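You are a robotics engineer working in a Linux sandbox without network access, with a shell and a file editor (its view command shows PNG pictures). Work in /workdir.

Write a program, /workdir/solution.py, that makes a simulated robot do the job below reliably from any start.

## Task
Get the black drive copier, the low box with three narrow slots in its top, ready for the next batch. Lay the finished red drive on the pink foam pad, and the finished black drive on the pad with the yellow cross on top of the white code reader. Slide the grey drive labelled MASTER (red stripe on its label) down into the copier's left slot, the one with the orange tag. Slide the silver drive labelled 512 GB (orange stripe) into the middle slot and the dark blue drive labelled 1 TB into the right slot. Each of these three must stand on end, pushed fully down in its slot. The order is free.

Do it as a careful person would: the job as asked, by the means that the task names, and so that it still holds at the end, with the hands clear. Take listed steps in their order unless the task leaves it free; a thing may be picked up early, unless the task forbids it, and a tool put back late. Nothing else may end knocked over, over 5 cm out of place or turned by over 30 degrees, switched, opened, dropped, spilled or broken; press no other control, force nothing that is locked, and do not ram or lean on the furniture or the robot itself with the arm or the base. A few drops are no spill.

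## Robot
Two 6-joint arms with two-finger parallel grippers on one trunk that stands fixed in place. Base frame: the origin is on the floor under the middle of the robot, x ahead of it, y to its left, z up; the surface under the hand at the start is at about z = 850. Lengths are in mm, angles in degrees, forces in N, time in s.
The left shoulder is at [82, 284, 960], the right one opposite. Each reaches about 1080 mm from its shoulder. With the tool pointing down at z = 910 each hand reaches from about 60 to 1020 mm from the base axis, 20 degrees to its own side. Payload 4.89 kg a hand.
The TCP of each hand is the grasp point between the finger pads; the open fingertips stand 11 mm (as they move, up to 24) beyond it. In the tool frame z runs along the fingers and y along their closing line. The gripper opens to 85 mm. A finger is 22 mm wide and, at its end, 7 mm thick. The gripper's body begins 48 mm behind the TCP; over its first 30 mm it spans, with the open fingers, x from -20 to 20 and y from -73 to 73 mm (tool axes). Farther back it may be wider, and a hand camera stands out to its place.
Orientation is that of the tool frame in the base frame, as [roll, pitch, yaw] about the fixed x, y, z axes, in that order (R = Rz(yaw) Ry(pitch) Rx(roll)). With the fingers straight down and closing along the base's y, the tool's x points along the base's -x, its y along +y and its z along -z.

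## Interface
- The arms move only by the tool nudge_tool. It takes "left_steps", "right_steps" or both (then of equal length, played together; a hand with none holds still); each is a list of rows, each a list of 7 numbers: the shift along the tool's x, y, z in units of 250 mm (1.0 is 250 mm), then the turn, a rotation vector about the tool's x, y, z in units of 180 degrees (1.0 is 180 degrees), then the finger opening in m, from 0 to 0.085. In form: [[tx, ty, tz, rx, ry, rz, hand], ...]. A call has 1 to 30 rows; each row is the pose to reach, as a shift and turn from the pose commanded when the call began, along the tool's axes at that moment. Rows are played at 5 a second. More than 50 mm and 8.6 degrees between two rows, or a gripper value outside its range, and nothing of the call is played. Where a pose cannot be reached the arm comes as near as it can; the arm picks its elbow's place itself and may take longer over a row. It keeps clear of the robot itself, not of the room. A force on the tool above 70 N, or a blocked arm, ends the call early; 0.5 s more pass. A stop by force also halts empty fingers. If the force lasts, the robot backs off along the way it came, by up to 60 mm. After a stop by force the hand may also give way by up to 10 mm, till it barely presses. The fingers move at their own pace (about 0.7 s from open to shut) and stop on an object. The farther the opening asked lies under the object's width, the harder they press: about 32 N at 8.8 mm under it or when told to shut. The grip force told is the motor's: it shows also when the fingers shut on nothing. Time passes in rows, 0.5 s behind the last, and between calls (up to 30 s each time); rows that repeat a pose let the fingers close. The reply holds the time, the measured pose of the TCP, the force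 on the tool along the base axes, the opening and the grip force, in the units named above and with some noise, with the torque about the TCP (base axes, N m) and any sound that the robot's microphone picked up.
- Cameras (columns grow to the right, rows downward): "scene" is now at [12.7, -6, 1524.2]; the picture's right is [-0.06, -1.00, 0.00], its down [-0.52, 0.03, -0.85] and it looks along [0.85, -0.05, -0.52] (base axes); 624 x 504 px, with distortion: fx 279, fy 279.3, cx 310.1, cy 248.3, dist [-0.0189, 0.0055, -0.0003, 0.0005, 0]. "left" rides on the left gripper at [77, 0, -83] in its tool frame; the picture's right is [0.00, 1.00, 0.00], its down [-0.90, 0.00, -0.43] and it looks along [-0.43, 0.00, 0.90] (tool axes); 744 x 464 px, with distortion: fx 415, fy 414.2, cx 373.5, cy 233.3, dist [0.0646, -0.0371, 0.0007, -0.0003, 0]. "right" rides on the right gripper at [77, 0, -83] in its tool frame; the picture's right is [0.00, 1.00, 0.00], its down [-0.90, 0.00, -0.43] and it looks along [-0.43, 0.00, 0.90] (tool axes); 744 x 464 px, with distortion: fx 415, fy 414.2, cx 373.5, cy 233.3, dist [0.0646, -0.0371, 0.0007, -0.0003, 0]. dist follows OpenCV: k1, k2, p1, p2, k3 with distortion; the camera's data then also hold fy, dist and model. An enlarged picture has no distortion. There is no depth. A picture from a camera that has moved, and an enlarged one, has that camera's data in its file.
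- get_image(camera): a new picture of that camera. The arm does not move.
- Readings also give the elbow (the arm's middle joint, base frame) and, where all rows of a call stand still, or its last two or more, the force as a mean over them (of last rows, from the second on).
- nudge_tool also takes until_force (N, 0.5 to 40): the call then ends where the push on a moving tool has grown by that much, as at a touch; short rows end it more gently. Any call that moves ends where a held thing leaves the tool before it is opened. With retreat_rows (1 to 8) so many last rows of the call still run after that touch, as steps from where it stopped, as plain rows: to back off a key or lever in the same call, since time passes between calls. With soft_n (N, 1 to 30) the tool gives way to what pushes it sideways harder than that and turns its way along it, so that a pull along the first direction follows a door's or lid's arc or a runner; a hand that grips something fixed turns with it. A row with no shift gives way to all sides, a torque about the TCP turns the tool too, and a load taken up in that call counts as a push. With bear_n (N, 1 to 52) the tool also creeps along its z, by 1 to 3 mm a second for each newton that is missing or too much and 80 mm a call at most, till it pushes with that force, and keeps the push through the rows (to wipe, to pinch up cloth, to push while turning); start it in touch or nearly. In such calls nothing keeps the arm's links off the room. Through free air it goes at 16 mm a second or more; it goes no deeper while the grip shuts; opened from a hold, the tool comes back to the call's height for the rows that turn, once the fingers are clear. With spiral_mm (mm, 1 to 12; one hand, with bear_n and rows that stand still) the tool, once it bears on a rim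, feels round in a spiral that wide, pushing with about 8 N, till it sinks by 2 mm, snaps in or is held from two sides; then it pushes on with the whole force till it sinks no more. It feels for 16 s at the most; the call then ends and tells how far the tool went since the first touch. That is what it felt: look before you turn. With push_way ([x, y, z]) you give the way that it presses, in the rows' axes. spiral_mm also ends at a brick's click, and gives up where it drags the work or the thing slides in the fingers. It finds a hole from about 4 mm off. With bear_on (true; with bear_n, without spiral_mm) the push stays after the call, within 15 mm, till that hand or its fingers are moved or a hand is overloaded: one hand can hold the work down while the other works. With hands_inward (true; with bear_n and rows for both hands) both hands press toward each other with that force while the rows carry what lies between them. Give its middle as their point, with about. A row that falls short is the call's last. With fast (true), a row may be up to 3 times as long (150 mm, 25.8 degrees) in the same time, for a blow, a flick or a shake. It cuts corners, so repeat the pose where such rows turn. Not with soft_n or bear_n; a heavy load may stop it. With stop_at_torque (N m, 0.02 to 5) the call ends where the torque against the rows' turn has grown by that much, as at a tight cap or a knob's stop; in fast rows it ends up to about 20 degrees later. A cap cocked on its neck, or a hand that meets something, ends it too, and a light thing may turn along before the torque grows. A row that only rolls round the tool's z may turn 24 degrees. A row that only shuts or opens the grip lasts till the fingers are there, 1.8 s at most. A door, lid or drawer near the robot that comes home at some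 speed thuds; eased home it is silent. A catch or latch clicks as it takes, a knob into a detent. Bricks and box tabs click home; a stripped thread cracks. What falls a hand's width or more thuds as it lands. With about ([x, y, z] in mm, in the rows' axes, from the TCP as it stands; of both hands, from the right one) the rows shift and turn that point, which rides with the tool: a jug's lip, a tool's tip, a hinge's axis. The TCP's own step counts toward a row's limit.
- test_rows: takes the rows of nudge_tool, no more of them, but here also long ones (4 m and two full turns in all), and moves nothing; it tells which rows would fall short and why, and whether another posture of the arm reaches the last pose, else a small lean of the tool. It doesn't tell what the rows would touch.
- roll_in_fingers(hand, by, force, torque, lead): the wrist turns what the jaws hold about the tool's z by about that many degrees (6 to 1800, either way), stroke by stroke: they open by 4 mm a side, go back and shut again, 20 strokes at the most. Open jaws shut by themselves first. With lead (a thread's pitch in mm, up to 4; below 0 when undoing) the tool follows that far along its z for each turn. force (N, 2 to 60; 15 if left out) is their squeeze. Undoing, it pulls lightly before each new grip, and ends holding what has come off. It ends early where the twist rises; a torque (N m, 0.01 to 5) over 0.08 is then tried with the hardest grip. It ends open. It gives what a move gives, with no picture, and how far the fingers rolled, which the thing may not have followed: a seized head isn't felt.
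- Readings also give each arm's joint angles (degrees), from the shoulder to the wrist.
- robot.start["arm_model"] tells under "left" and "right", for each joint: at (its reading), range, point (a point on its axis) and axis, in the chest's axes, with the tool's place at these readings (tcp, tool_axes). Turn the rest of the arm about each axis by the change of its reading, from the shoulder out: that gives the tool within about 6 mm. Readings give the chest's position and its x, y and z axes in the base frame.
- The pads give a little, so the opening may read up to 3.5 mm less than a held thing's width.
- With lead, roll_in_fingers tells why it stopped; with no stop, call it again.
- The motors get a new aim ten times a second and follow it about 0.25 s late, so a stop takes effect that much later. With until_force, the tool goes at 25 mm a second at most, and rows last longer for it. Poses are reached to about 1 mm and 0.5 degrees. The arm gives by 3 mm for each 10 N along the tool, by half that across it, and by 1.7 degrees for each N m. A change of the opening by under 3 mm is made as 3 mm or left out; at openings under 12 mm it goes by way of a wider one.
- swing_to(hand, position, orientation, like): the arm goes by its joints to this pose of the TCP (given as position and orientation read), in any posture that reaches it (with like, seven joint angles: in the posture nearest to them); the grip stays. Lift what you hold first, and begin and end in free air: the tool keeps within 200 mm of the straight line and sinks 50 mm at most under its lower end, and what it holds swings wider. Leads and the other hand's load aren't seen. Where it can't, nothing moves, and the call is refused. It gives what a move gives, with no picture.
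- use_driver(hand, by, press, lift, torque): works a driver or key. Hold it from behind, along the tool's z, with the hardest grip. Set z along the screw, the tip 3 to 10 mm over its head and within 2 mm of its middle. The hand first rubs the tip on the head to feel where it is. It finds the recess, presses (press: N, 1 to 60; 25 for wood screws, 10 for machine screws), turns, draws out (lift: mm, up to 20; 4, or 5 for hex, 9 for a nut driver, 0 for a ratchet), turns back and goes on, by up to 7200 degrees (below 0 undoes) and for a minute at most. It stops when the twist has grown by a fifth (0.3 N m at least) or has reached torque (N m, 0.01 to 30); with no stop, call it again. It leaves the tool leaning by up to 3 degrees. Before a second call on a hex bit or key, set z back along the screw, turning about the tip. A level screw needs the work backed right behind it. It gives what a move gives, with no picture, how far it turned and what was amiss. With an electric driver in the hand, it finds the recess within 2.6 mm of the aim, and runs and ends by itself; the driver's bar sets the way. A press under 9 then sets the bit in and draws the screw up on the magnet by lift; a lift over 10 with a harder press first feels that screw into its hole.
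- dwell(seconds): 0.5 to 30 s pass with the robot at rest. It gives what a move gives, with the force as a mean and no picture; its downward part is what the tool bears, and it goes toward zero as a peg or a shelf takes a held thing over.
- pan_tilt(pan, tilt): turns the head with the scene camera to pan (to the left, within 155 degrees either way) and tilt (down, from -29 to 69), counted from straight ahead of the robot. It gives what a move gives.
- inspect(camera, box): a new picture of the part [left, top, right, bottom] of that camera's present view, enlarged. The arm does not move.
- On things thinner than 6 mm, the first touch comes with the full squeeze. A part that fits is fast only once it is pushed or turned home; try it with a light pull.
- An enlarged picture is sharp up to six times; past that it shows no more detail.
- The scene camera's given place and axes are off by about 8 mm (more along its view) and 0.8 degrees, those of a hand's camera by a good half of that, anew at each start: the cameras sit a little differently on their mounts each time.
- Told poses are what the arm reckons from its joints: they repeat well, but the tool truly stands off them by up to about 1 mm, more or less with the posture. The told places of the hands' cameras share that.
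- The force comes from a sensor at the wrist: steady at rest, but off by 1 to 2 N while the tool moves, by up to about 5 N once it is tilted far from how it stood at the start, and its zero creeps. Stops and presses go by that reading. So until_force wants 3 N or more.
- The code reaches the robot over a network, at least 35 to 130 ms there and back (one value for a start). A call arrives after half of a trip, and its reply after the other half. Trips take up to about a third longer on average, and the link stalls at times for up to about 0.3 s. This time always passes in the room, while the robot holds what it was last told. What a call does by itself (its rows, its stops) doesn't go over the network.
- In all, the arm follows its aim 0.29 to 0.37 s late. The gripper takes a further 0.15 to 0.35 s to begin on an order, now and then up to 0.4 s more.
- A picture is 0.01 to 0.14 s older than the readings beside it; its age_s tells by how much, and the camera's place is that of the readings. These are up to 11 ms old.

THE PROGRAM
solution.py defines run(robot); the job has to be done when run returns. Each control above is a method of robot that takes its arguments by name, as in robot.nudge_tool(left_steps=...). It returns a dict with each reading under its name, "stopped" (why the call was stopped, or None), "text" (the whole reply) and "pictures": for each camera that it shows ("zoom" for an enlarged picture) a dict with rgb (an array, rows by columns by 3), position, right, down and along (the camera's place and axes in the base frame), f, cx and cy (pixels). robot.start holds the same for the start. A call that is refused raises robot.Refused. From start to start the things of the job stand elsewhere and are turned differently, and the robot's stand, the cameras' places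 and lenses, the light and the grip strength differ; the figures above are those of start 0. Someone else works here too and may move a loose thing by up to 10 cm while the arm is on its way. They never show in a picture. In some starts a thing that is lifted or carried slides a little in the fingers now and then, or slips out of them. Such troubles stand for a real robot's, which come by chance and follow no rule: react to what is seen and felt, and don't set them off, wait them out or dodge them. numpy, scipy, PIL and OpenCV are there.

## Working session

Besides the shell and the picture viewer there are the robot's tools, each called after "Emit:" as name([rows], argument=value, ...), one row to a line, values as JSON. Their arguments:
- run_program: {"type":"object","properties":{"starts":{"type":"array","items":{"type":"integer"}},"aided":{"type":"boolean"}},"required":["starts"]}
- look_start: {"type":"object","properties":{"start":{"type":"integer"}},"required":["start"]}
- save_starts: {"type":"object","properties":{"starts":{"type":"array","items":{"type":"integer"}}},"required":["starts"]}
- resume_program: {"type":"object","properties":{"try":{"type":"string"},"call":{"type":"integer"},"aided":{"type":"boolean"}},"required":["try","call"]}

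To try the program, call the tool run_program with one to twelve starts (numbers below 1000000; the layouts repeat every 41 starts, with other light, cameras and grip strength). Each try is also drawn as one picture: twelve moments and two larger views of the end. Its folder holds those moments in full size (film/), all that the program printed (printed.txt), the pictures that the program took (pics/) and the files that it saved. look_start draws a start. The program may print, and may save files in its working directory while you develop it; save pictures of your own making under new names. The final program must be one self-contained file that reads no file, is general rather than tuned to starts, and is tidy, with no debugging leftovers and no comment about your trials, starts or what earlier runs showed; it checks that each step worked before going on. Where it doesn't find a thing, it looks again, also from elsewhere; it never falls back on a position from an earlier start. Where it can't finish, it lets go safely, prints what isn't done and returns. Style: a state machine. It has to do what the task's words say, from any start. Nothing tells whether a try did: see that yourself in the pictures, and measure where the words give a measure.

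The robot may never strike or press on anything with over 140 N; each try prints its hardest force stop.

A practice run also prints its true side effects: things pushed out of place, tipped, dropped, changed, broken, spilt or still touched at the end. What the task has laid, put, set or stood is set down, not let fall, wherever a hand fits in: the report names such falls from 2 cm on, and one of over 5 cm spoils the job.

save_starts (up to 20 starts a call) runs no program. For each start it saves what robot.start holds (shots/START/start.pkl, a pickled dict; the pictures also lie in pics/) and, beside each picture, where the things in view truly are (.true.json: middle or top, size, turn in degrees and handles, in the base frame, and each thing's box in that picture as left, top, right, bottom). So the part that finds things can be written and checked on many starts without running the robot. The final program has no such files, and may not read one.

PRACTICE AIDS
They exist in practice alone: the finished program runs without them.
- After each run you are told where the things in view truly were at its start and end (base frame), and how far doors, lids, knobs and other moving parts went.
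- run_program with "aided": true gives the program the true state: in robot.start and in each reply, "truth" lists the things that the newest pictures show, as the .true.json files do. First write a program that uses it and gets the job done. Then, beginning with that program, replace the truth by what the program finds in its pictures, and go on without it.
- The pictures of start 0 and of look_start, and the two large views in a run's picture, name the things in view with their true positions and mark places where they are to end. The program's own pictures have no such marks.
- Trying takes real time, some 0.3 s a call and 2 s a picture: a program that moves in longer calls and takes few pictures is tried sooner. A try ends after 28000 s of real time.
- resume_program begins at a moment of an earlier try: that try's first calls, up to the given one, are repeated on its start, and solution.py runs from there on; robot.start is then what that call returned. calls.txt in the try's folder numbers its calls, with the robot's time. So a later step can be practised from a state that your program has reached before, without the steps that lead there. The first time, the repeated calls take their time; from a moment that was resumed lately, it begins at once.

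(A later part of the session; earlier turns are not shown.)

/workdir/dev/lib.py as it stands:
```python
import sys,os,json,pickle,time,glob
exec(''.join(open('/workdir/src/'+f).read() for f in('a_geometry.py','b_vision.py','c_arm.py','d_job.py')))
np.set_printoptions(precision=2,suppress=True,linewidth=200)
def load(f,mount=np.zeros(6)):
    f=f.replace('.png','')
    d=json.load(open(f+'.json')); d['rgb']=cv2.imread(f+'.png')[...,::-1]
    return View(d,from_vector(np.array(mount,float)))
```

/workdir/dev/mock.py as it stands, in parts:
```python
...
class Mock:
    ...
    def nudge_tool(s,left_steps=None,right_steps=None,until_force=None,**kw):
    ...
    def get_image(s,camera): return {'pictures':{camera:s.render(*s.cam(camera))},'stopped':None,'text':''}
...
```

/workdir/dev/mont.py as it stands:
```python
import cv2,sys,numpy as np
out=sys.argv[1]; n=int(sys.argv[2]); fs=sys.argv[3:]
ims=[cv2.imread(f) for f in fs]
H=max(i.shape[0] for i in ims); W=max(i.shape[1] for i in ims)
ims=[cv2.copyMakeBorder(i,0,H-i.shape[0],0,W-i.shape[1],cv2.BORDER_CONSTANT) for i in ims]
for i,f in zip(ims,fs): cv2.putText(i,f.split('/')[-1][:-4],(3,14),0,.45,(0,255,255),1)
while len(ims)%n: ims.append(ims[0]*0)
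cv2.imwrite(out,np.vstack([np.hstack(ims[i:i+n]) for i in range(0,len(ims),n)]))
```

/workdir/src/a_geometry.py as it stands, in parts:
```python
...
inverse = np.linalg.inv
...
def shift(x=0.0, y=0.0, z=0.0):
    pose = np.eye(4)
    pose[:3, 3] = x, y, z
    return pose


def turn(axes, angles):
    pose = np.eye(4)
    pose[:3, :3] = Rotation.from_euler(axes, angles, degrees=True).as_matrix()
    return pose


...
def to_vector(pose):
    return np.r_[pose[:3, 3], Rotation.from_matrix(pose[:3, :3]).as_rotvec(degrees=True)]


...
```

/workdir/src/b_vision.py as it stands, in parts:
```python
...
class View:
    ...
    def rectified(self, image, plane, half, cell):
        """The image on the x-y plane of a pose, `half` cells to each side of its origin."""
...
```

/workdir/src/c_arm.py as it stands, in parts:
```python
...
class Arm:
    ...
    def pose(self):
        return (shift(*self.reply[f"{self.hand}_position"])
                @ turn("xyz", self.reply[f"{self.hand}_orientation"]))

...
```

```bash
cd /workdir && cut -c1-230 runs/007_start0/log.txt | head -170
```

```text
STATE survey None t 0
 #1 t3.0 l n11 [380.6, 462.3, 1200.2] [-179.8, 0.0, 180.0] F[-0.2, -0.2, 0.5] g85.1/0.0  
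 #2 t5.9 r n11 [379.5, -462.3, 1200.2] [179.9, 0.1, 180.0] F[-0.8, 0.0, 0.3] g85.1/0.0  
 #3 pan_tilt {'pan': 0, 'tilt': 44}
 #4 get_image {'camera': 'scene'}
 #5 inspect {'camera': 'scene', 'box': [143, 112, 499, 400]}
 #6 inspect {'camera': 'scene', 'box': [367, 190, 471, 274]}
    find cross [ 699.9 -342.7  911.8] yaw -0.5 tilt 0.2 like 0.80 sup 0.75 err [14.9 -1.7 -0.2] tyaw -90.0 ttilt None
 #7 inspect {'camera': 'scene', 'box': [160, 161, 352, 317]}
    find tag [874.6 178.8 924.7] yaw -0.5 tilt 1.0 like 0.79 sup 0.95 
    label red [876.7  69.1 928.6] yaw -90.7 tilt 0.6 like 0.90 sup 1.00 err [13.7 -3.9 -6.4] tyaw -90.0 ttilt 0
    label black [876.6 -40.9 928.7] yaw -90.2 tilt 0.1 like 0.95 sup 0.79 err [13.6 -3.9 -6.3] tyaw -90.0 ttilt 0
    label silver [682.4 189.9 848.5] yaw -1.4 tilt 0.8 like 0.90 sup 1.00 err [13.4 -5.1 -6.5] tyaw -1.0 ttilt 0
    label blue [640.5  78.3 848.7] yaw 151.5 tilt 0.1 like 0.94 sup 1.00 err [13.5 -4.7 -6.3] tyaw 151.0 ttilt 0
    label master [622.6 309.7 849.5] yaw 134.8 tilt 0.4 like 0.93 sup 0.87 err [11.6 -5.3 -5.5] tyaw 135.0 ttilt 0
 #8 t16.0 l n13 [671.3, 169.2, 1021.1] [180.0, -10.1, 135.1] F[0.2, -0.7, 0.4] g85.1/0.1  
 #9 get_image {'camera': 'left'}
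    label red None
    label black None
    label silver [670.7 197.1 854.1] yaw -1.9 tilt 1.2 like 0.90 sup 1.00 err [ 1.7  2.1 -0.9] tyaw -1.0 ttilt 0
    label blue [627.9  85.4 853. ] yaw 151.0 tilt 0.3 like 0.94 sup 1.00 err [ 0.9  2.4 -2. ] tyaw 151.0 ttilt 0
    label master None
    find tag None
 #10 t19.6 l n13 [670.0, 218.4, 1022.2] [179.8, -10.1, -130.3] F[-0.5, -0.1, 0.9] g85.1/0.1  
 #11 get_image {'camera': 'left'}
    label red None
    label black None
    label silver [665.5 195.9 853.7] yaw -2.0 tilt 0.6 like 0.86 sup 1.00 err [-3.5  0.9 -1.3] tyaw -1.0 ttilt 0
    label blue None
    label master [608.4 317.2 854.1] yaw 134.2 tilt 0.8 like 0.83 sup 0.77 err [-2.6  2.2 -0.9] tyaw 135.0 ttilt 0
    find tag [871.5 181.7 919. ] yaw -0.4 tilt 1.5 like 0.60 sup 0.65 err [ 7.5 -1.3 29. ] tyaw -90.0 ttilt None
 #12 t22.3 l n8 [699.0, 193.0, 908.9] [-180.0, -14.9, -179.7] F[0.1, -0.8, 0.7] g85.1/0.1  
 #13 get_image {'camera': 'left'}
    label red None
    label black None
    label silver [668.5 197.5 854.6] yaw -2.0 tilt 1.2 like 0.83 sup 1.00 err [-0.5  2.5 -0.4] tyaw -1.0 ttilt 0
    label blue [625.6  86.1 854.2] yaw 150.9 tilt 0.4 like 0.67 sup 0.56 err [-1.4  3.1 -0.8] tyaw 151.0 ttilt 0
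    label master None
    find tag None
 #14 t25.0 l n8 [817.4, 84.9, 1087.9] [-179.9, 15.0, -160.0] F[-0.3, 0.8, 0.3] g85.1/0.0  
 #15 get_image {'camera': 'left'}
    label red [861.2  76.1 933.5] yaw -90.7 tilt 0.8 like 0.94 sup 1.00 err [-1.8  3.1 -1.5] tyaw -90.0 ttilt 0
    label black [859.9 -34.2 932.7] yaw -90.8 tilt 0.4 like 0.97 sup 1.00 err [-3.1  2.8 -2.3] tyaw -90.0 ttilt 0
    label silver None
    label blue None
    label master None
    find tag [863.7 187.5 927.1] yaw -0.5 tilt 1.3 like 0.94 sup 1.00 err [-0.3  4.5 37.1] tyaw -90.0 ttilt None
 #16 t27.7 l n8 [829.5, 108.4, 1035.1] [179.8, 25.0, 160.1] F[-0.5, 1.0, 0.7] g85.1/0.1  
 #17 get_image {'camera': 'left'}
    label red [864.1  75.9 933.7] yaw -90.8 tilt 0.5 like 0.93 sup 1.00 err [ 1.1  2.9 -1.3] tyaw -90.0 ttilt 0
    label black [863.1 -34.8 932.5] yaw -90.8 tilt 0.4 like 0.95 sup 1.00 err [ 0.1  2.2 -2.5] tyaw -90.0 ttilt 0
    label silver None
    label blue None
    label master None
    find tag [865.4 186.1 929.8] yaw -0.7 tilt 0.7 like 0.90 sup 0.97 err [ 1.4  3.1 39.8] tyaw -90.0 ttilt None
    adjust [-3.16, -0.38, -0.75, -0.3, -0.02, -0.52] res 0.13 secs 0.4 {'silver': '[668.7 194.2 855.4] yaw -1.4 tilt 1.2', 'blue': '[626.8  82.4 855. ] yaw 151.4 tilt 0.3', 'master': '[610.7 314.  856.6] yaw 134.5 tilt 0.1', 'tag'
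    adjust [0.87, 4.21, -13.22, -0.06, -0.31, 0.28] res 0.19 secs 0.0 {'silver': '[668.7 194.2 855.4] yaw -1.4 tilt 1.2', 'blue': '[626.8  82.4 855. ] yaw 151.4 tilt 0.3', 'master': '[610.7 314.  856.6] yaw 134.5 tilt 0.1', 'tag':
    find cross [ 690.2 -340.6  911.8] yaw -0.4 tilt 0.2 like 0.80 sup 0.75 err [ 5.2  0.4 -0.2] tyaw -90.0 ttilt None
    foam [668.  -30.6 862.5] yaw 1.9 tilt 0.0 err [-0.  -0.6 -0.5] tyaw None ttilt None
STATE choose None t 27.7
STATE examine red t 27.7
 #18 t30.4 l n5 [860.7, 72.8, 1037.0] [-180.0, 15.3, 179.7] F[-0.5, 0.9, 0.1] g85.1/0.0  
 #19 get_image {'camera': 'left'}
    label red [862.7  72.9 934.9] yaw -90.2 tilt 0.5 like 0.95 sup 0.97 err [-0.3 -0.1 -0.1] tyaw -90.0 ttilt 0
    plan left [  0.    0.   15.1  -0.  -20.   -0. ] 81 foam [ 0.   0.  17.2] yaw 0.0 tilt 0.0 cpu 0.3
STATE grasp red t 30.4
 #20 t35.9 l n20 [862.9, 103.4, 984.7] [179.5, -19.8, -90.1] F[-0.5, 0.2, 0.3] g81.3/0.1  
 #21 t37.0 l n2 [862.8, 72.8, 985.6] [179.5, -19.7, -90.2] F[-0.5, 0.2, 0.3] g81.3/0.1  
 #22 get_image {'camera': 'left'}
    label red [862.9  72.6 935. ] yaw -90.5 tilt 0.7 like 0.94 sup 1.00 err [-0.1 -0.4 -0. ] tyaw -90.0 ttilt 0
 #23 t38.6 l n2 [862.9, 72.8, 978.2] [-179.6, -20.3, -90.5] F[-0.6, -0.4, 0.8] g81.3/0.0  
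 #24 t40.8 l n7 [862.8, 72.7, 949.6] [-179.6, -19.8, -90.5] F[-0.4, 0.3, 0.4] g81.3/0.0 {'until_force': 6} 
 #25 t42.4 l n1 [862.8, 72.7, 950.1] [-180.0, -19.3, -90.3] F[-0.5, -0.5, 1.5] g70.1/31.6  
 #26 t43.9 l n4 [862.4, 72.7, 968.1] [-179.9, -19.4, -90.4] F[-0.7, 0.1, 0.1] g70.1/31.8  
 #27 get_image {'camera': 'left'}
    label red [862.4  72.2 953.4] yaw -90.5 tilt 1.7 like 0.72 sup 0.85 err [-0.6 -0.8  0.4] tyaw -90.0 ttilt 0
    inhand change [ 0.3 -0.   0.3  1.5 -0.1  0. ]
STATE lay red t 43.9
 #28 t48.9 l n20 [715.2, 95.4, 980.9] [179.7, -19.5, 171.4] F[0.3, -1.4, 0.3] g69.1/30.0  
 #29 t53.7 l n20 [670.4, 48.8, 947.7] [178.2, -19.7, 14.4] F[0.3, 1.2, -0.1] g69.1/30.4  
 #30 t54.9 l n2 [667.6, 44.9, 944.1] [178.5, -19.5, 2.5] F[-0.2, 1.4, 0.7] g69.1/29.7  
 #31 get_image {'camera': 'left'}
    foam [668.4 -30.7 862.5] yaw 1.7 tilt 0.0 err [ 0.4 -0.7 -0.5] tyaw None ttilt None
 #32 t56.8 l n5 [667.3, -30.4, 906.6] [178.6, -19.4, 2.5] F[-0.6, 1.5, 0.8] g69.1/30.0  
 #33 get_image {'camera': 'left'}
    label red [667.  -31.6 883.6] yaw 1.8 tilt 4.8 like 0.96 sup 1.00 err [-1.  -0.6  0.6] tyaw 2.0 ttilt 4
    inhand change [-0.8 -0.8 -8.3 -0.9  4.7 -0. ]
 #34 t58.2 l n2 [666.7, -29.7, 910.4] [179.0, -23.8, 1.9] F[0.2, 1.8, 0.0] g69.1/29.6  
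 #35 t60.1 l n6 [667.6, -29.9, 903.1] [179.6, -24.2, 2.1] F[0.5, 1.7, 1.9] g69.1/30.1 {'until_force': 5} stopped in row 6 (left hand): touch
 #36 t61.5 l n1 [667.4, -30.0, 903.0] [179.6, -24.2, 2.1] F[-0.6, 1.6, 0.4] g80.8/0.1  
 #37 t62.9 l n3 [650.8, -30.4, 939.7] [179.5, -24.3, 2.1] F[-0.6, 1.4, 0.5] g80.8/0.1  
 #38 get_image {'camera': 'left'}
    label red [669.3 -30.6 880.3] yaw 1.7 tilt 1.1 like 0.97 sup 1.00 err [-0.7 -0.6  0.3] tyaw 2.0 ttilt 0
STATE choose red t 62.9
STATE examine black t 62.9
 #39 t67.8 l n20 [768.9, -34.0, 1000.2] [180.0, 11.0, 117.7] F[-0.4, 0.4, 0.0] g85.1/0.0  
 #40 t70.8 l n11 [833.7, -37.6, 1034.1] [-180.0, 30.1, 179.8] F[-0.8, 1.7, 0.7] g85.1/0.0  
 #41 get_image {'camera': 'left'}
    label black [862.1 -37.1 934.8] yaw -90.5 tilt 0.1 like 0.95 sup 1.00 err [-0.9 -0.1 -0.2] tyaw -90.0 ttilt 0
    plan left [-20.    0.   15.7 -61.6  -0.  169.1] 81 reader [0.  0.  4.8] yaw -90.0 tilt 0.0 cpu 0.4
STATE grasp black t 70.8
 #42 t74.9 l n14 [862.0, -16.8, 984.7] [-179.9, 40.1, 89.7] F[-0.9, -0.6, 0.3] g81.3/0.1  
 #43 get_image {'camera': 'left'}
    label black [861.9 -37.  935.5] yaw -90.4 tilt 0.2 like 0.92 sup 1.00 err [-1.1 -0.   0.5] tyaw -90.0 ttilt 0
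 #44 t76.4 l n2 [861.9, -16.6, 979.8] [-179.9, 40.0, 89.7] F[-1.4, 0.0, 0.6] g81.3/0.2  
 #45 t78.5 l n7 [861.9, -17.8, 950.9] [-179.9, 40.0, 89.7] F[-1.4, -0.1, 1.1] g81.3/0.0 {'until_force': 6} 
 #46 t79.9 l n1 [861.9, -17.8, 951.0] [180.0, 40.0, 89.7] F[-1.7, 0.1, 1.2] g70.1/31.6  
 #47 t81.5 l n4 [862.0, -17.5, 968.6] [-179.9, 40.0, 89.7] F[-0.5, 0.1, -0.4] g70.1/31.4  
 #48 get_image {'camera': 'left'}
    label black [861.5 -37.3 953.1] yaw -90.4 tilt 0.5 like 0.62 sup 0.90 err [-0.5 -0.3  0.1] tyaw -90.0 ttilt 0
    inhand change [ 0.6 -0.4  0.   0.5 -0.   0. ]
STATE lay black t 81.5
 #49 t86.1 l n18 [691.1, -320.7, 945.4] [-179.3, 39.9, 90.1] F[-0.8, 0.1, 0.1] g70.1/31.3  
 #50 get_image {'camera': 'left'}
    label black [ 690.5 -340.3  929.4] yaw -90.5 tilt 0.1 like 0.87 sup 0.97 err [-0.5 -0.3  0.4] tyaw -90.0 ttilt 1
    inhand change [-0.2  0.  -0.4 -0.1  0.  -0. ]
 #51 t87.4 l n2 [691.3, -321.2, 940.2] [-179.3, 39.9, 90.1] F[-0.6, -0.7, 0.2] g70.1/31.7  
 #52 t89.3 l n6 [691.2, -321.1, 933.3] [-179.4, 40.0, 90.0] F[-0.8, 0.6, 1.5] g70.1/31.9 {'until_force': 5} stopped in row 6 (left hand): touch
 #53 t90.5 l n1 [691.3, -321.1, 933.2] [-179.4, 39.5, 90.0] F[-0.7, -0.3, 1.0] g80.0/0.0  
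 #54 t91.9 l n3 [691.9, -295.3, 963.6] [-179.4, 39.5, 90.1] F[-0.8, -0.5, 0.3] g80.0/0.1  
 #55 get_image {'camera': 'left'}
    label black [ 691.1 -341.   917.2] yaw -90.4 tilt 0.2 like 0.95 sup 1.00 err [-0.9 -0.   0.2] tyaw -90.0 ttilt 0
STATE choose black t 91.9
STATE examine silver t 91.9
 #56 t96.9 l n20 [717.5, 194.0, 944.5] [-179.6, -15.1, 179.8] F[0.2, -1.0, 0.4] g84.8/0.1  
 #57 get_image {'camera': 'left'}
    label silver [668.6 194.5 855.5] yaw -1.5 tilt 2.7 like 0.79 sup 1.00 err [-0.4 -0.5  0.5] tyaw -1.0 ttilt 0
    plan left [  0.    0.   12.4  -0.   -0.  180. ] 81 copier [-370.    40.   -75.2] yaw 180.0 tilt 0.0 cpu 0.4
STATE grasp silver t 96.9
 #58 t99.0 l n4 [668.0, 193.5, 902.6] [177.0, -0.3, 178.5] F[0.1, -0.6, 0.2] g80.8/0.0  
 #59 get_image {'camera': 'left'}
    label silver [668.7 194.3 854.9] yaw -1.4 tilt 0.9 like 0.88 sup 1.00 err [-0.3 -0.7 -0.1] tyaw -1.0 ttilt 0
 #60 t100.5 l n2 [669.5, 194.2, 895.2] [179.8, -0.3, 178.5] F[0.2, -0.1, 1.2] g80.8/0.1  
 #61 t102.6 l n7 [667.7, 194.2, 867.2] [179.8, 0.2, 179.0] F[0.0, 0.0, 0.3] g80.8/0.1 {'until_force': 6} 
 #62 t104.0 l n1 [667.7, 194.2, 867.4] [179.8, 0.2, 179.0] F[-0.5, 0.1, 1.4] g70.1/31.8  
 #63 t105.6 l n4 [667.8, 194.3, 884.9] [179.8, 0.2, 179.0] F[-0.1, 0.1, -0.3] g70.1/32.0  
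 #64 get_image {'camera': 'left'}
    label silver [668.5 194.4 872.8] yaw -1.3 tilt 0.9 like 0.83 sup 1.00 err [-0.5 -0.6  0.8] tyaw -1.0 ttilt 0
    inhand change [-0.2  0.1  0.3  0.6 -0.1  0.1]
STATE lay silver t 105.6
 #65 t110.5 l n20 [520.7, 127.7, 909.0] [-179.6, -0.3, 27.0] F[0.1, -0.1, -0.2] g70.1/31.4  
 #66 t112.7 l n7 [493.8, 115.0, 879.5] [-179.5, 0.0, 0.2] F[-0.2, -0.1, 0.4] g70.1/31.4  
 #67 get_image {'camera': 'left'}
    label silver [492.8 115.2 867.2] yaw 179.8 tilt 0.2 like 0.72 sup 1.00 err [-0.2  0.2  0.2] tyaw 180.0 ttilt 1
    inhand change [ 0.3 -0.1 -0.2 -0.1 -0.1 -0.1]
 #68 t114.1 l n2 [493.5, 115.0, 875.4] [-179.4, 0.1, -0.3] F[-0.3, 0.0, 0.1] g70.1/31.7  
 #69 t115.8 l n6 [493.5, 115.0, 867.6] [-179.5, -0.1, 0.0] F[-0.2, 0.0, 0.7] g70.1/31.9 {'until_force': 5} stopped in row 5 (left hand): touch
 #70 t117.2 l n1 [493.5, 115.0, 867.6] [-179.5, -0.1, 0.0] F[0.2, 0.0, 0.6] g80.0/0.1  
 #71 t118.7 l n4 [493.6, 115.3, 907.9] [-179.5, -0.2, 0.0] F[0.0, -0.2, 0.0] g80.0/0.1  
 #72 get_image {'camera': 'left'}
    label silver [492.4 115.  855.3] yaw 179.7 tilt 1.0 like 0.77 sup 0.95 err [-0.6 -0.   0.3] tyaw 180.0 ttilt 0
STATE choose silver t 118.7
STATE examine silver t 118.7
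 #73 t123.7 l n20 [531.1, 114.6, 937.4] [179.8, -11.8, 140.3] F[0.0, -0.4, 0.5] g85.1/0.1  
 #74 t125.7 l n6 [542.1, 115.0, 944.3] [-179.9, -14.9, -179.8] F[0.0, -0.9, 0.7] g85.1/0.1  
 #75 get_image {'camera': 'left'}
    label silver [492.6 114.9 855.2] yaw 179.7 tilt 1.1 like 0.85 sup 1.00 err [-0.4 -0.1  0.2] tyaw 180.0 ttilt 0
    plan left [-20.    0.   15.4  -0.  -45.   -0. ] 81 copier [ 0.  0. 10.] yaw 180.0 tilt 90.0 cpu 0.3
STATE grasp silver t 125.7
 #76 t127.8 l n5 [513.3, 115.0, 906.1] [-179.8, -45.1, 179.6] F[0.6, -2.4, 1.5] g81.3/0.1  
 #77 get_image {'camera': 'left'}
    label silver [492.2 115.1 855.9] yaw 179.6 tilt 1.9 like 0.79 sup 0.95 err [-0.8  0.1  0.9] tyaw 180.0 ttilt 0
 #78 t129.4 l n2 [511.9, 114.8, 898.9] [-179.8, -45.1, 179.6] F[0.3, -2.7, 1.7] g81.3/0.0  
 #79 t131.6 l n7 [511.8, 114.8, 871.3] [-179.8, -45.2, 179.2] F[0.8, -2.1, 1.6] g81.3/0.1 {'until_force': 6} 
 #80 t132.9 l n1 [511.8, 114.7, 871.5] [-179.8, -45.2, 179.2] F[1.0, -2.4, 2.3] g70.1/31.9  
 #81 t134.5 l n4 [512.8, 114.8, 889.3] [-179.8, -45.2, 179.2] F[1.0, -2.7, 0.7] g70.1/31.7  
 #82 get_image {'camera': 'left'}
    label silver [492.8 115.  873.4] yaw 179.6 tilt 1.0 like 0.71 sup 0.92 err [-1.2  0.   0.4] tyaw 180.0 ttilt 0
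    inhand change [ 0.3 -0.  -0.3  0.9  0.3 -0. ]
STATE insert silver t 134.5
```

View /workdir/runs/007_start0/film.png

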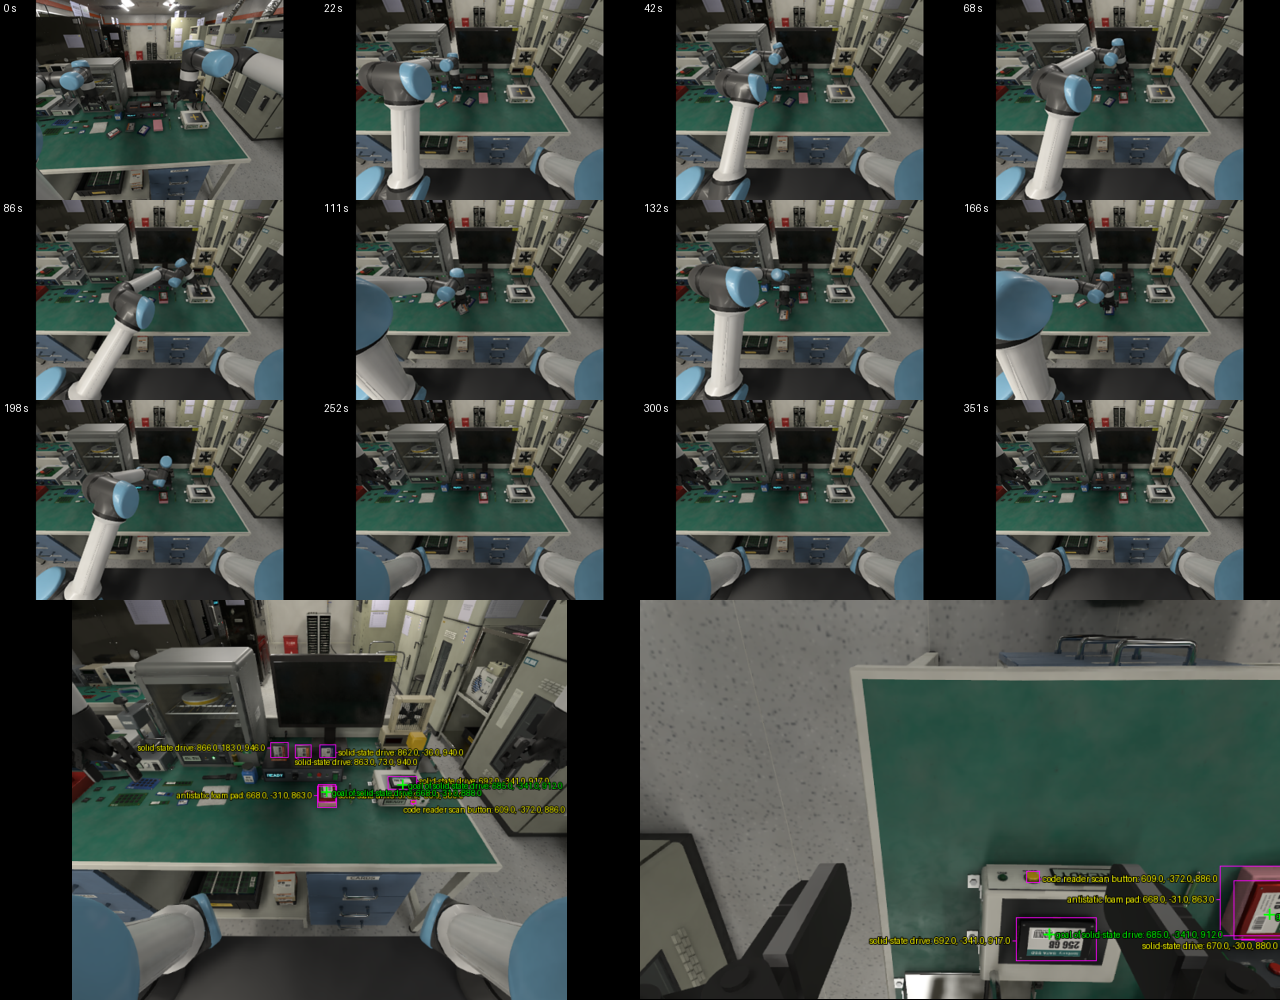

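```bash
cd /workdir && cut -c1-260 runs/007_start0/log.txt | awk '/STATE insert/{p=1} /STATE choose/{p=0} p' | head -120
```

```text
STATE insert silver t 134.5
 #83 t139.1 l n18 [845.8, 73.0, 1025.2] [179.7, 44.7, -179.8] F[-0.7, 1.9, 0.4] g70.1/31.6  
 #84 get_image {'camera': 'left'}
    label silver [ 862.1   73.  1005.4] yaw -158.2 tilt 89.7 like 0.81 sup 0.90 err [-0.9 -0.  -0.6] tyaw -164.0 ttilt 90
    inhand change [-0.1  0.2 -0.4 -0.4 -0.3  0.1]
    find slot [861.9  72.7 930.3] yaw -0.4 tilt 0.4 like 0.87 sup 1.00 err [  -2.1 -110.3   40.3] tyaw -90.0 ttilt None
 #85 t140.5 l n2 [845.6, 73.0, 1013.5] [179.7, 45.0, 179.9] F[-0.7, 2.2, 0.7] g70.1/31.4  
 #86 get_image {'camera': 'left'}
    label silver [862.1  73.1 993.7] yaw -84.7 tilt 90.0 like 0.82 sup 0.90 err [-0.9  0.1 -0.3] tyaw -18.0 ttilt 90
    inhand change [ 0.  -0.2 -0.1 -0.  -0.  -0. ]
    find slot [862.2  72.8 929.9] yaw -0.3 tilt 0.3 like 0.74 sup 1.00 
 #87 t141.9 l n2 [846.0, 72.9, 1005.2] [179.6, 44.9, 179.9] F[-0.7, 2.3, 0.2] g70.1/31.8  
 #88 t146.3 l n18 [845.8, 72.6, 959.5] [179.6, 45.2, 179.9] F[-1.0, 2.7, 5.9] g70.1/31.7 {'until_force': 8} 
 #89 t148.8 l n8 [845.6, 72.6, 959.3] [179.7, 45.8, 180.0] F[-0.4, 2.4, 1.5] g70.1/31.7 {'until_force': 15} stopped in row 8 (left hand): touch
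 #90 t150.2 l n1 [845.7, 72.6, 959.0] [179.7, 45.1, -180.0] F[-0.5, 2.2, 1.0] g80.0/0.1  
 #91 t151.8 l n4 [813.8, 72.0, 990.1] [179.7, 45.1, -180.0] F[-0.3, 2.7, 0.7] g80.0/0.1  
 #92 get_image {'camera': 'left'}
    label silver [860.9  72.7 939.8] yaw -155.8 tilt 89.3 like 0.79 sup 1.00 err [-2.1 -0.3 -0.2] tyaw 3.0 ttilt 90
STATE insert blue t 182.0
 #118 t187.0 l n20 [846.9, -37.6, 1025.3] [179.7, 44.9, -179.7] F[-1.1, 2.8, 0.0] g70.1/31.7  
 #119 get_image {'camera': 'left'}
    label blue [ 862.4  -37.5 1004.9] yaw -0.4 tilt 90.0 like 0.93 sup 1.00 err [-1.6 -0.5 -0.1] tyaw 32.0 ttilt 90
    inhand change [ 0.1  0.3 -0.3  0.4  0.   0.1]
    find slot [861.2 -37.2 930. ] yaw -0.4 tilt 0.0 like 0.82 sup 0.85 
 #120 t188.4 l n2 [845.8, -37.5, 1015.0] [179.7, 44.9, -179.7] F[-0.1, 2.0, 0.8] g70.1/32.0  
 #121 get_image {'camera': 'left'}
    label blue [861.7 -37.3 994.7] yaw -6.0 tilt 90.1 like 0.94 sup 1.00 err [-1.3 -0.3 -0.3] tyaw 26.0 ttilt 90
    inhand change [-0.1 -0.1 -0.3 -0.1  0.   0. ]
    find slot [861.4 -37.2 930.2] yaw -0.2 tilt 0.2 like 0.71 sup 0.85 
 #122 t189.8 l n2 [845.8, -37.4, 1007.0] [179.7, 44.9, -179.7] F[-0.5, 2.0, 0.3] g70.1/31.9  
 #123 t192.1 l n18 [845.7, -37.2, 994.2] [179.9, 45.0, -179.5] F[0.1, 2.7, -1.1] g70.1/32.1 {'until_force': 8} stopped in row 8 (left hand): touch
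 #124 t193.3 l n2 [845.1, -37.3, 1008.9] [179.9, 45.0, -179.5] F[-0.3, 2.2, 0.4] g70.1/31.9  
 #125 get_image {'camera': 'left'}
    label blue [860.8 -37.3 988.7] yaw -48.0 tilt 90.1 like 0.94 sup 1.00 err [-1.2 -0.3 -0.3] tyaw -24.0 ttilt 90
    inhand change [-0.1  0.2  0.2  0.2 -0.   0. ]
    find slot [861.2 -37.4 930.1] yaw -0.2 tilt 0.2 like 0.63 sup 0.90 
 #126 t194.7 l n2 [845.5, -37.3, 1014.1] [179.9, 44.9, -179.5] F[-0.7, 2.1, -0.1] g70.1/31.8  
 #127 get_image {'camera': 'left'}
    label blue [861.1 -36.9 994. ] yaw -40.2 tilt 90.2 like 0.94 sup 1.00 err [-0.9  0.1 -0. ] tyaw -27.0 ttilt 90
    inhand change [-0.1 -0.4 -0.   0.   0.1 -0. ]
    find slot [861.5 -37.1 930.2] yaw -0.6 tilt 0.2 like 0.71 sup 0.95 
 #128 t196.1 l n2 [846.5, -37.3, 1006.9] [179.2, 44.5, 180.0] F[-0.3, 2.5, 0.2] g70.1/31.5  
 #129 t198.4 l n18 [846.0, -37.6, 994.1] [179.4, 44.8, -179.9] F[-0.9, 2.2, -1.4] g70.1/31.4 {'until_force': 8} stopped in row 8 (left hand): touch
 #130 t199.6 l n2 [846.7, -37.2, 1009.7] [179.4, 44.8, -179.9] F[-0.4, 2.2, 0.3] g70.1/31.9  
 #131 get_image {'camera': 'left'}
    label blue [862.2 -37.3 989.1] yaw 124.6 tilt 89.8 like 0.95 sup 1.00 err [-0.8 -0.3  0.1] tyaw 97.0 ttilt 90
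    inhand change [ 0.4  0.6  0.1 -0.3 -0.2 -0. ]
    find slot [861.2 -37.3 929.8] yaw -0.4 tilt 0.2 like 0.65 sup 0.90 
 #132 t200.9 l n2 [845.7, -37.3, 1013.8] [179.8, 44.7, -179.9] F[-1.0, 1.9, -0.1] g70.1/31.7  
 #133 get_image {'camera': 'left'}
    label blue [861.2 -37.4 993.4] yaw -157.8 tilt 89.8 like 0.94 sup 1.00 err [-0.8 -0.4 -0.6] tyaw 175.0 ttilt 90
    inhand change [-0.2 -0.2  0.   0.2  0.1  0. ]
    find slot [861.5 -37.3 930. ] yaw -0.3 tilt 0.2 like 0.69 sup 0.90 
 #134 t202.4 l n2 [847.0, -37.3, 1006.8] [179.8, 44.7, -179.9] F[-0.6, 2.3, 0.6] g70.1/31.1  
 #135 t204.6 l n18 [846.9, -37.6, 994.3] [179.8, 45.2, -179.3] F[-0.3, 2.3, 0.4] g70.1/31.5 {'until_force': 8} stopped in row 8 (left hand): touch
 #136 t205.7 l n2 [847.7, -37.5, 1009.4] [179.8, 45.3, -179.4] F[-0.1, 2.2, -0.2] g70.1/31.9  
 #137 get_image {'camera': 'left'}
    label blue [863.4 -37.3 989. ] yaw -166.0 tilt 89.6 like 0.95 sup 1.00 err [-1.6 -0.3  0. ] tyaw -180.0 ttilt 90
    inhand change [ 0.2 -0.1  0.  -0.3 -0.8  0. ]
    find slot [861.  -37.2 930.1] yaw -0.3 tilt 0.2 like 0.61 sup 0.95 
 #138 t207.1 l n2 [845.5, -37.4, 1013.8] [179.8, 45.2, -180.0] F[-0.2, 2.1, 0.5] g70.1/31.6  
 #139 get_image {'camera': 'left'}
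    label blue [861.4 -37.5 993.8] yaw -172.9 tilt 89.5 like 0.94 sup 1.00 err [-0.6 -0.5 -0.2] tyaw 177.0 ttilt 90
    inhand change [-0.4  0.1 -0.3 -0.3 -0.  -0. ]
    find slot [861.6 -37.2 930.2] yaw -0.6 tilt 0.1 like 0.69 sup 0.80 
 #140 t208.5 l n2 [843.7, -37.3, 1006.3] [179.8, 45.7, 179.6] F[0.0, 2.1, 0.5] g70.1/31.7  
 #141 t212.9 l n18 [843.5, -36.3, 959.6] [179.7, 46.1, 179.5] F[-1.0, 2.5, 6.9] g70.1/31.7 {'until_force': 8} 
 #142 t215.2 l n8 [843.4, -36.4, 959.3] [179.7, 47.0, 179.5] F[-0.2, 3.3, 21.0] g70.1/32.3 {'until_force': 15} 
 #143 t217.0 l n1 [843.9, -36.5, 959.3] [179.7, 47.0, 179.5] F[-0.4, 2.0, 1.0] g80.0/0.1  
 #144 t218.6 l n4 [810.7, -36.6, 977.0] [179.1, 45.8, 179.0] F[-0.6, 2.3, 1.0] g80.0/0.1  
 #145 get_image {'camera': 'left'}
    label blue [860.1 -36.7 939.9] yaw 1.8 tilt 90.3 like 0.94 sup 1.00 err [-1.9 -0.7 -0.1] tyaw -180.0 ttilt 90
STATE insert master t 231.7
 #155 t236.7 l n20 [775.0, 182.8, 1026.5] [-179.9, 44.3, 179.9] F[-0.6, 2.5, 0.3] g70.4/31.7  
 #156 t238.3 l n4 [848.5, 182.4, 1025.5] [-180.0, 44.3, 179.9] F[-0.2, 2.4, -0.1] g70.4/31.7  
 #157 get_image {'camera': 'left'}
    label master [ 864.4  182.6 1004.8] yaw -179.5 tilt 89.4 like 0.81 sup 0.87 err [-0.6 -0.4 -0.2] tyaw 136.0 ttilt 90
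    inhand change [ 0.3  0.1 -0.7 -2.8 -0.7  0.2]
    find slot [862.7 182.8 930.1] yaw -0.4 tilt 0.4 like 0.92 sup 1.00 err [-1.3 -0.2 40.1] tyaw -90.0 ttilt None
 #158 t239.7 l n2 [846.4, 183.5, 1014.4] [-179.9, 44.9, 176.9] F[-0.2, 2.3, 0.4] g70.4/32.1  
 #159 get_image {'camera': 'left'}
    label master [862.7 183.1 994.6] yaw -38.1 tilt 90.1 like 0.79 sup 0.82 err [-1.3  0.1 -0.4] tyaw 11.0 ttilt 90
    inhand change [-0.7 -0.3 -0.2  0.1  0.1 -0. ]
    find slot [863.  182.9 930.3] yaw -0.3 tilt 0.3 like 0.81 sup 0.95 
 #160 t241.1 l n2 [846.5, 183.2, 1005.8] [180.0, 44.8, 177.4] F[-0.5, 2.5, 0.6] g70.4/31.3  
 #161 t243.4 l n18 [846.3, 182.6, 995.1] [-179.4, 45.1, 177.7] F[-0.5, 2.3, 1.4] g70.1/31.6 {'until_force': 8} stopped in row 8 (left hand): touch
 #162 t244.8 l n2 [846.5, 182.6, 1009.0] [-179.5, 45.0, 177.7] F[-0.8, 2.5, 0.8] g57.9/0.1  stopped in row 2 (left hand): the held thing left the tool; the commanded pose is now the measured one
insert (master): the drive left the fingers
STATE recover master t 244.8
 #163 t246.4 l n1 [846.5, 182.6, 1008.9] [-179.5, 45.0, 177.7] F[-0.9, 2.4, 1.0] g84.8/0.0  
 #164 t247.7 l n3 [818.1, 184.1, 1037.1] [-179.5, 45.0, 177.6] F[-0.4, 2.4, 0.9] g84.8/0.1  
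STATE search master t 247.7
 #165 t251.5 l n15 [379.6, 461.0, 1199.8] [-179.9, 0.1, 179.9] F[0.3, 0.2, 0.3] g84.8/0.1  
 #166 inspect {'camera': 'scene', 'box': [148, 112, 498, 396]}
    label master [686.  -42.7 865.4] yaw -178.0 tilt 0.9 like 0.67 sup 0.97 err [ 16.  -12.7 -14.6] tyaw 2.0 ttilt 0
```

```bash
cd /workdir && ls runs/007_start0/pics | grep png | tr '\n' ' '; python3 - <<'E'
import json,glob
f=sorted(glob.glob('/workdir/runs/007_start0/pics/*.true.json'))
print(f[-3:])
if f:
    d=json.load(open(f[-1]))
    print({k:v for k,v in d.items() if k!='things'})
    for t in d['things']:
        if 'drive' in t['name'] or 'goal' in t['name']: print(t)
E
```

```text
000_left.png 000_right.png 000_scene.png 005_scene.png 006_zoom.png 007_zoom.png 008_zoom.png 011_left.png 013_left.png 016_left.png 018_left.png 021_left.png 023_left.png 027_left.png 033_left.png 039_left.png 041_left.png 047_left.png 051_left.png 054_left.png 060_left.png 063_left.png 069_left.png 071_left.png 074_left.png 080_left.png 084_left.png 090_left.png 094_left.png 096_left.png 102_left.png 105_left.png 107_left.png 114_left.png 116_left.png 119_left.png 124_left.png 127_left.png 132_left.png 134_left.png 137_left.png 142_left.png 145_left.png 147_left.png 151_left.png 153_left.png 158_left.png 160_left.png 164_left.png 166_left.png 173_left.png 175_left.png 178_left.png 183_left.png 187_left.png 189_left.png 197_zoom.png 199_left.png 201_zoom.png 204_left.png 208_zoom.png 210_left.png 215_zoom.png 217_left.png 220_zoom.png 222_left.png 224_zoom.png 227_left.png 229_left.png 231_left.png 233_zoom.png 235_left.png 240_zoom.png 242_left.png 244_zoom.png 247_zoom.png []
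```

```bash
cd /workdir && P=runs/007_start0/pics; python3 dev/mont.py view/a.png 2 $P/132_left.png $P/137_left.png $P/164_left.png $P/199_left.png; sed -n 120,145p runs/007_start0/calls.txt | cut -c1-260
```

```text
120 188.4 s nudge_tool
121 188.5 s get_image
122 189.8 s nudge_tool
123 192.1 s nudge_tool
124 193.3 s nudge_tool
125 193.4 s get_image
126 194.7 s nudge_tool
127 194.8 s get_image
128 196.1 s nudge_tool
129 198.4 s nudge_tool
130 199.6 s nudge_tool
131 199.7 s get_image
132 200.9 s nudge_tool
133 201.1 s get_image
134 202.4 s nudge_tool
135 204.6 s nudge_tool
136 205.7 s nudge_tool
137 205.8 s get_image
138 207.1 s nudge_tool
139 207.2 s get_image
140 208.5 s nudge_tool
141 212.9 s nudge_tool
142 215.2 s nudge_tool
143 217.0 s nudge_tool
144 218.6 s nudge_tool
145 218.7 s get_image
```

View /workdir/view/a.png

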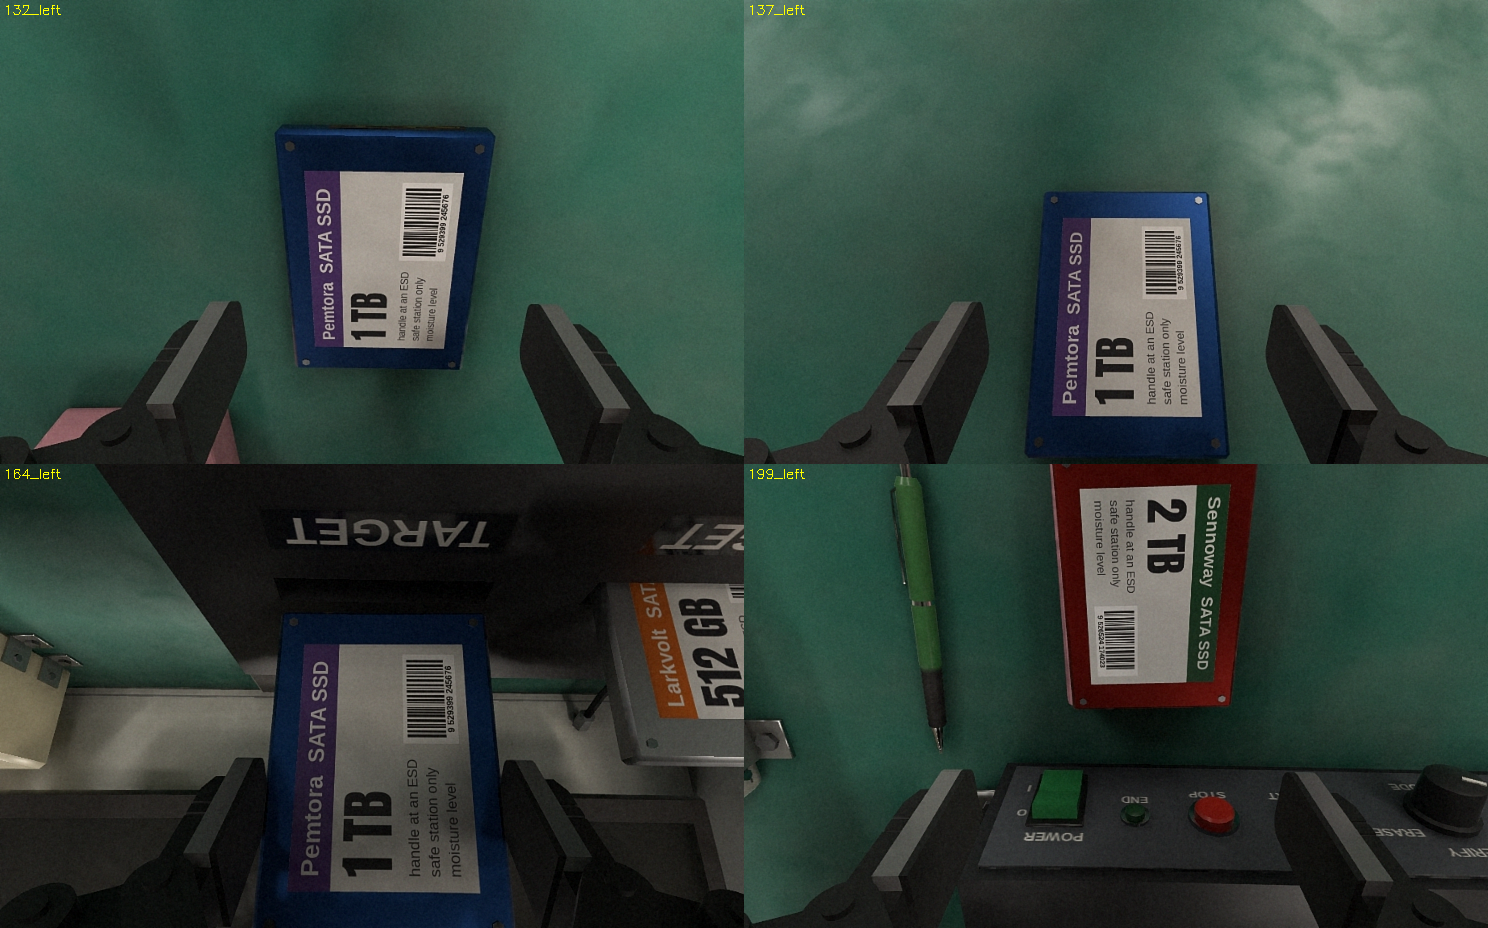

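```bash
cd /workdir && python3 - <<'E'
exec(open('dev/lib.py').read())
m=[-3.16, -0.38, -0.75, -0.3, -0.02, -0.52]
ims=[]
for n,y in (('016',183),('018',183),('021',183),('114',73),('145',-37),('187',183)):
    v=load(f'runs/007_start0/pics/{n}_left',m)
    im=v.rectified(v.rgb,shift(862.5,y,930)@turn('z',-90)@turn('x',180),(300,120),1/6)
    im=np.clip(im.astype(float)*3.0,0,255).astype(np.uint8)
    cv2.putText(im,n+' '+str(v.pose[:3,3].round()),(3,14),0,.5,(255,255,0),1)
    ims.append(im[...,::-1])
cv2.imwrite('view/a.png',np.vstack([np.hstack(ims[i:i+2]) for i in (0,2,4)]))
E
ls runs/003*/pics runs/004*/pics | grep png | tr '\n' ' '
```

```text
000_left.png 000_right.png 000_scene.png 005_scene.png 006_zoom.png 007_zoom.png 009_right.png 011_right.png 015_left.png 017_left.png 018_zoom.png 021_left.png 023_left.png 025_left.png 000_left.png 000_right.png 000_scene.png 005_left.png 007_left.png 010_left.png 012_left.png 015_left.png 022_right.png 025_right.png 027_right.png 030_right.png 051_left.png 057_left.png 064_left.png 069_left.png 073_left.png 075_left.png 079_left.png 082_left.png 084_left.png 
```

View /workdir/view/a.png

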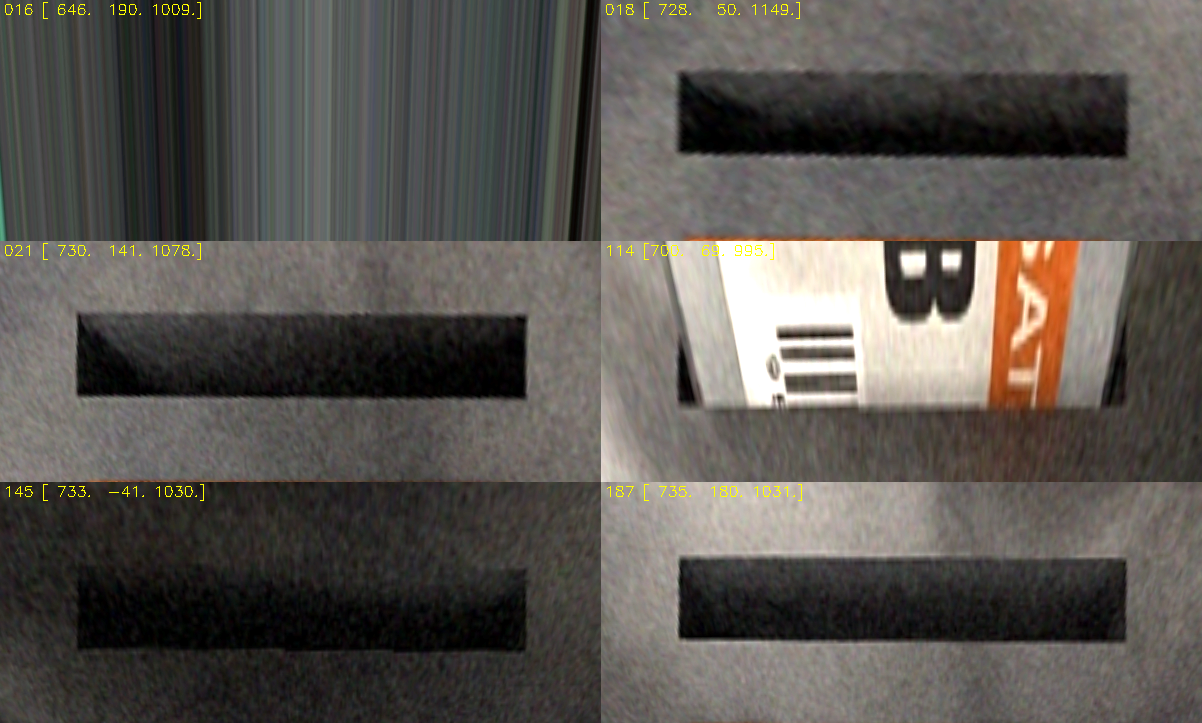

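```bash
cd /workdir && cat dev/base.py; cat > dev/exp1.py <<'E'

def run(robot):
    np.set_printoptions(precision=1, suppress=True, linewidth=200)
    r = robot.start
    def pose(): return shift(*r['left_position']) @ turn('xyz', r['left_orientation'])
    f = open('log.txt', 'w')
    def go(poses, tag='', **kw):
        nonlocal r
        o = inverse(pose())
        r = robot.nudge_tool(left_steps=[(to_vector(o @ p) / np.repeat([250, 180], 3)).tolist() + [.058] for p in poses], **kw)
        print(tag, r['time_s'], r['left_position'], r['left_orientation'], r['left_contact_force'], r['left_torque'], r['left_grip_width'], (r['stopped'] or '')[:200], file=f)
        return r['stopped']
    print(r['text'], file=f)
    P = pose()
    for k in range(1, 22):
        go([shift(z=-k) @ P] * 3, f'down {k}')
        if r['left_contact_force'][2] > 14: break
    print(r['text'], file=f)
    robot.get_image(camera='left')
    go([P] * 2, 'up')
    f.close()
E
cat src/a_geometry.py dev/exp1.py > solution.py
```

```text
import numpy as np, cv2, pickle, time
from scipy.spatial.transform import Rotation as Rot
DOWN=np.diag([-1.,1.,-1.])
def rz(d): return Rot.from_euler('z',d,degrees=True).as_matrix()
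def ry(d): return Rot.from_euler('y',d,degrees=True).as_matrix()
def rx(d): return Rot.from_euler('x',d,degrees=True).as_matrix()
class B:
    def __init__(s,robot):
        s.r=robot; s.last=robot.start; s.grip={'left':.085,'right':.085}; s.log=[]
    def pose(s,h):
        return Rot.from_euler('xyz',s.last[h+'_orientation'],degrees=True).as_matrix(),np.array(s.last[h+'_position'],float)
    def move(s,h,R,p,grip=None,step=45,turn=8,**kw):
        if grip is not None: s.grip[h]=grip
        R0,p0=s.pose(h)
        d=R0.T@(np.array(p,float)-p0); w=Rot.from_matrix(R0.T@R).as_rotvec(degrees=True)
        n=int(max(1,np.ceil(np.linalg.norm(d)/step),np.ceil(np.linalg.norm(w)/turn)))
        rows=[[*map(float,d*k/n/250),*map(float,w*k/n/180),s.grip[h]] for k in range(1,n+1)]
        t=time.time()
        s.last=s.r.nudge_tool(**{h+'_steps':rows[:30]},**kw)
        R1,p1=s.pose(h)
        print('move',h,np.round(p,1),'err',(p1-p).round(1),Rot.from_matrix(R1@R.T).as_rotvec(degrees=True).round(2),s.last['stopped'],'F',s.last[h+'_contact_force'],'g',s.last[h+'_grip_width'],s.last[h+'_grip_force'],'J',s.last[h+'_joint angles'],'t',s.last['time_s'],list(s.last['pictures']),round(time.time()-t,1))
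        if n>30 and not s.last['stopped']: return s.move(h,R,p,grip,step,turn,**kw)
        return s.last
    def pic(s,c,box=None):
        r=s.r.get_image(camera=c) if box is None else s.r.inspect(camera=c,box=box)
        s.log.append((c,dict(s.last,pictures=None),r)); return r
    def save(s):
        pickle.dump(s.log,open('log.pkl','wb'))
```

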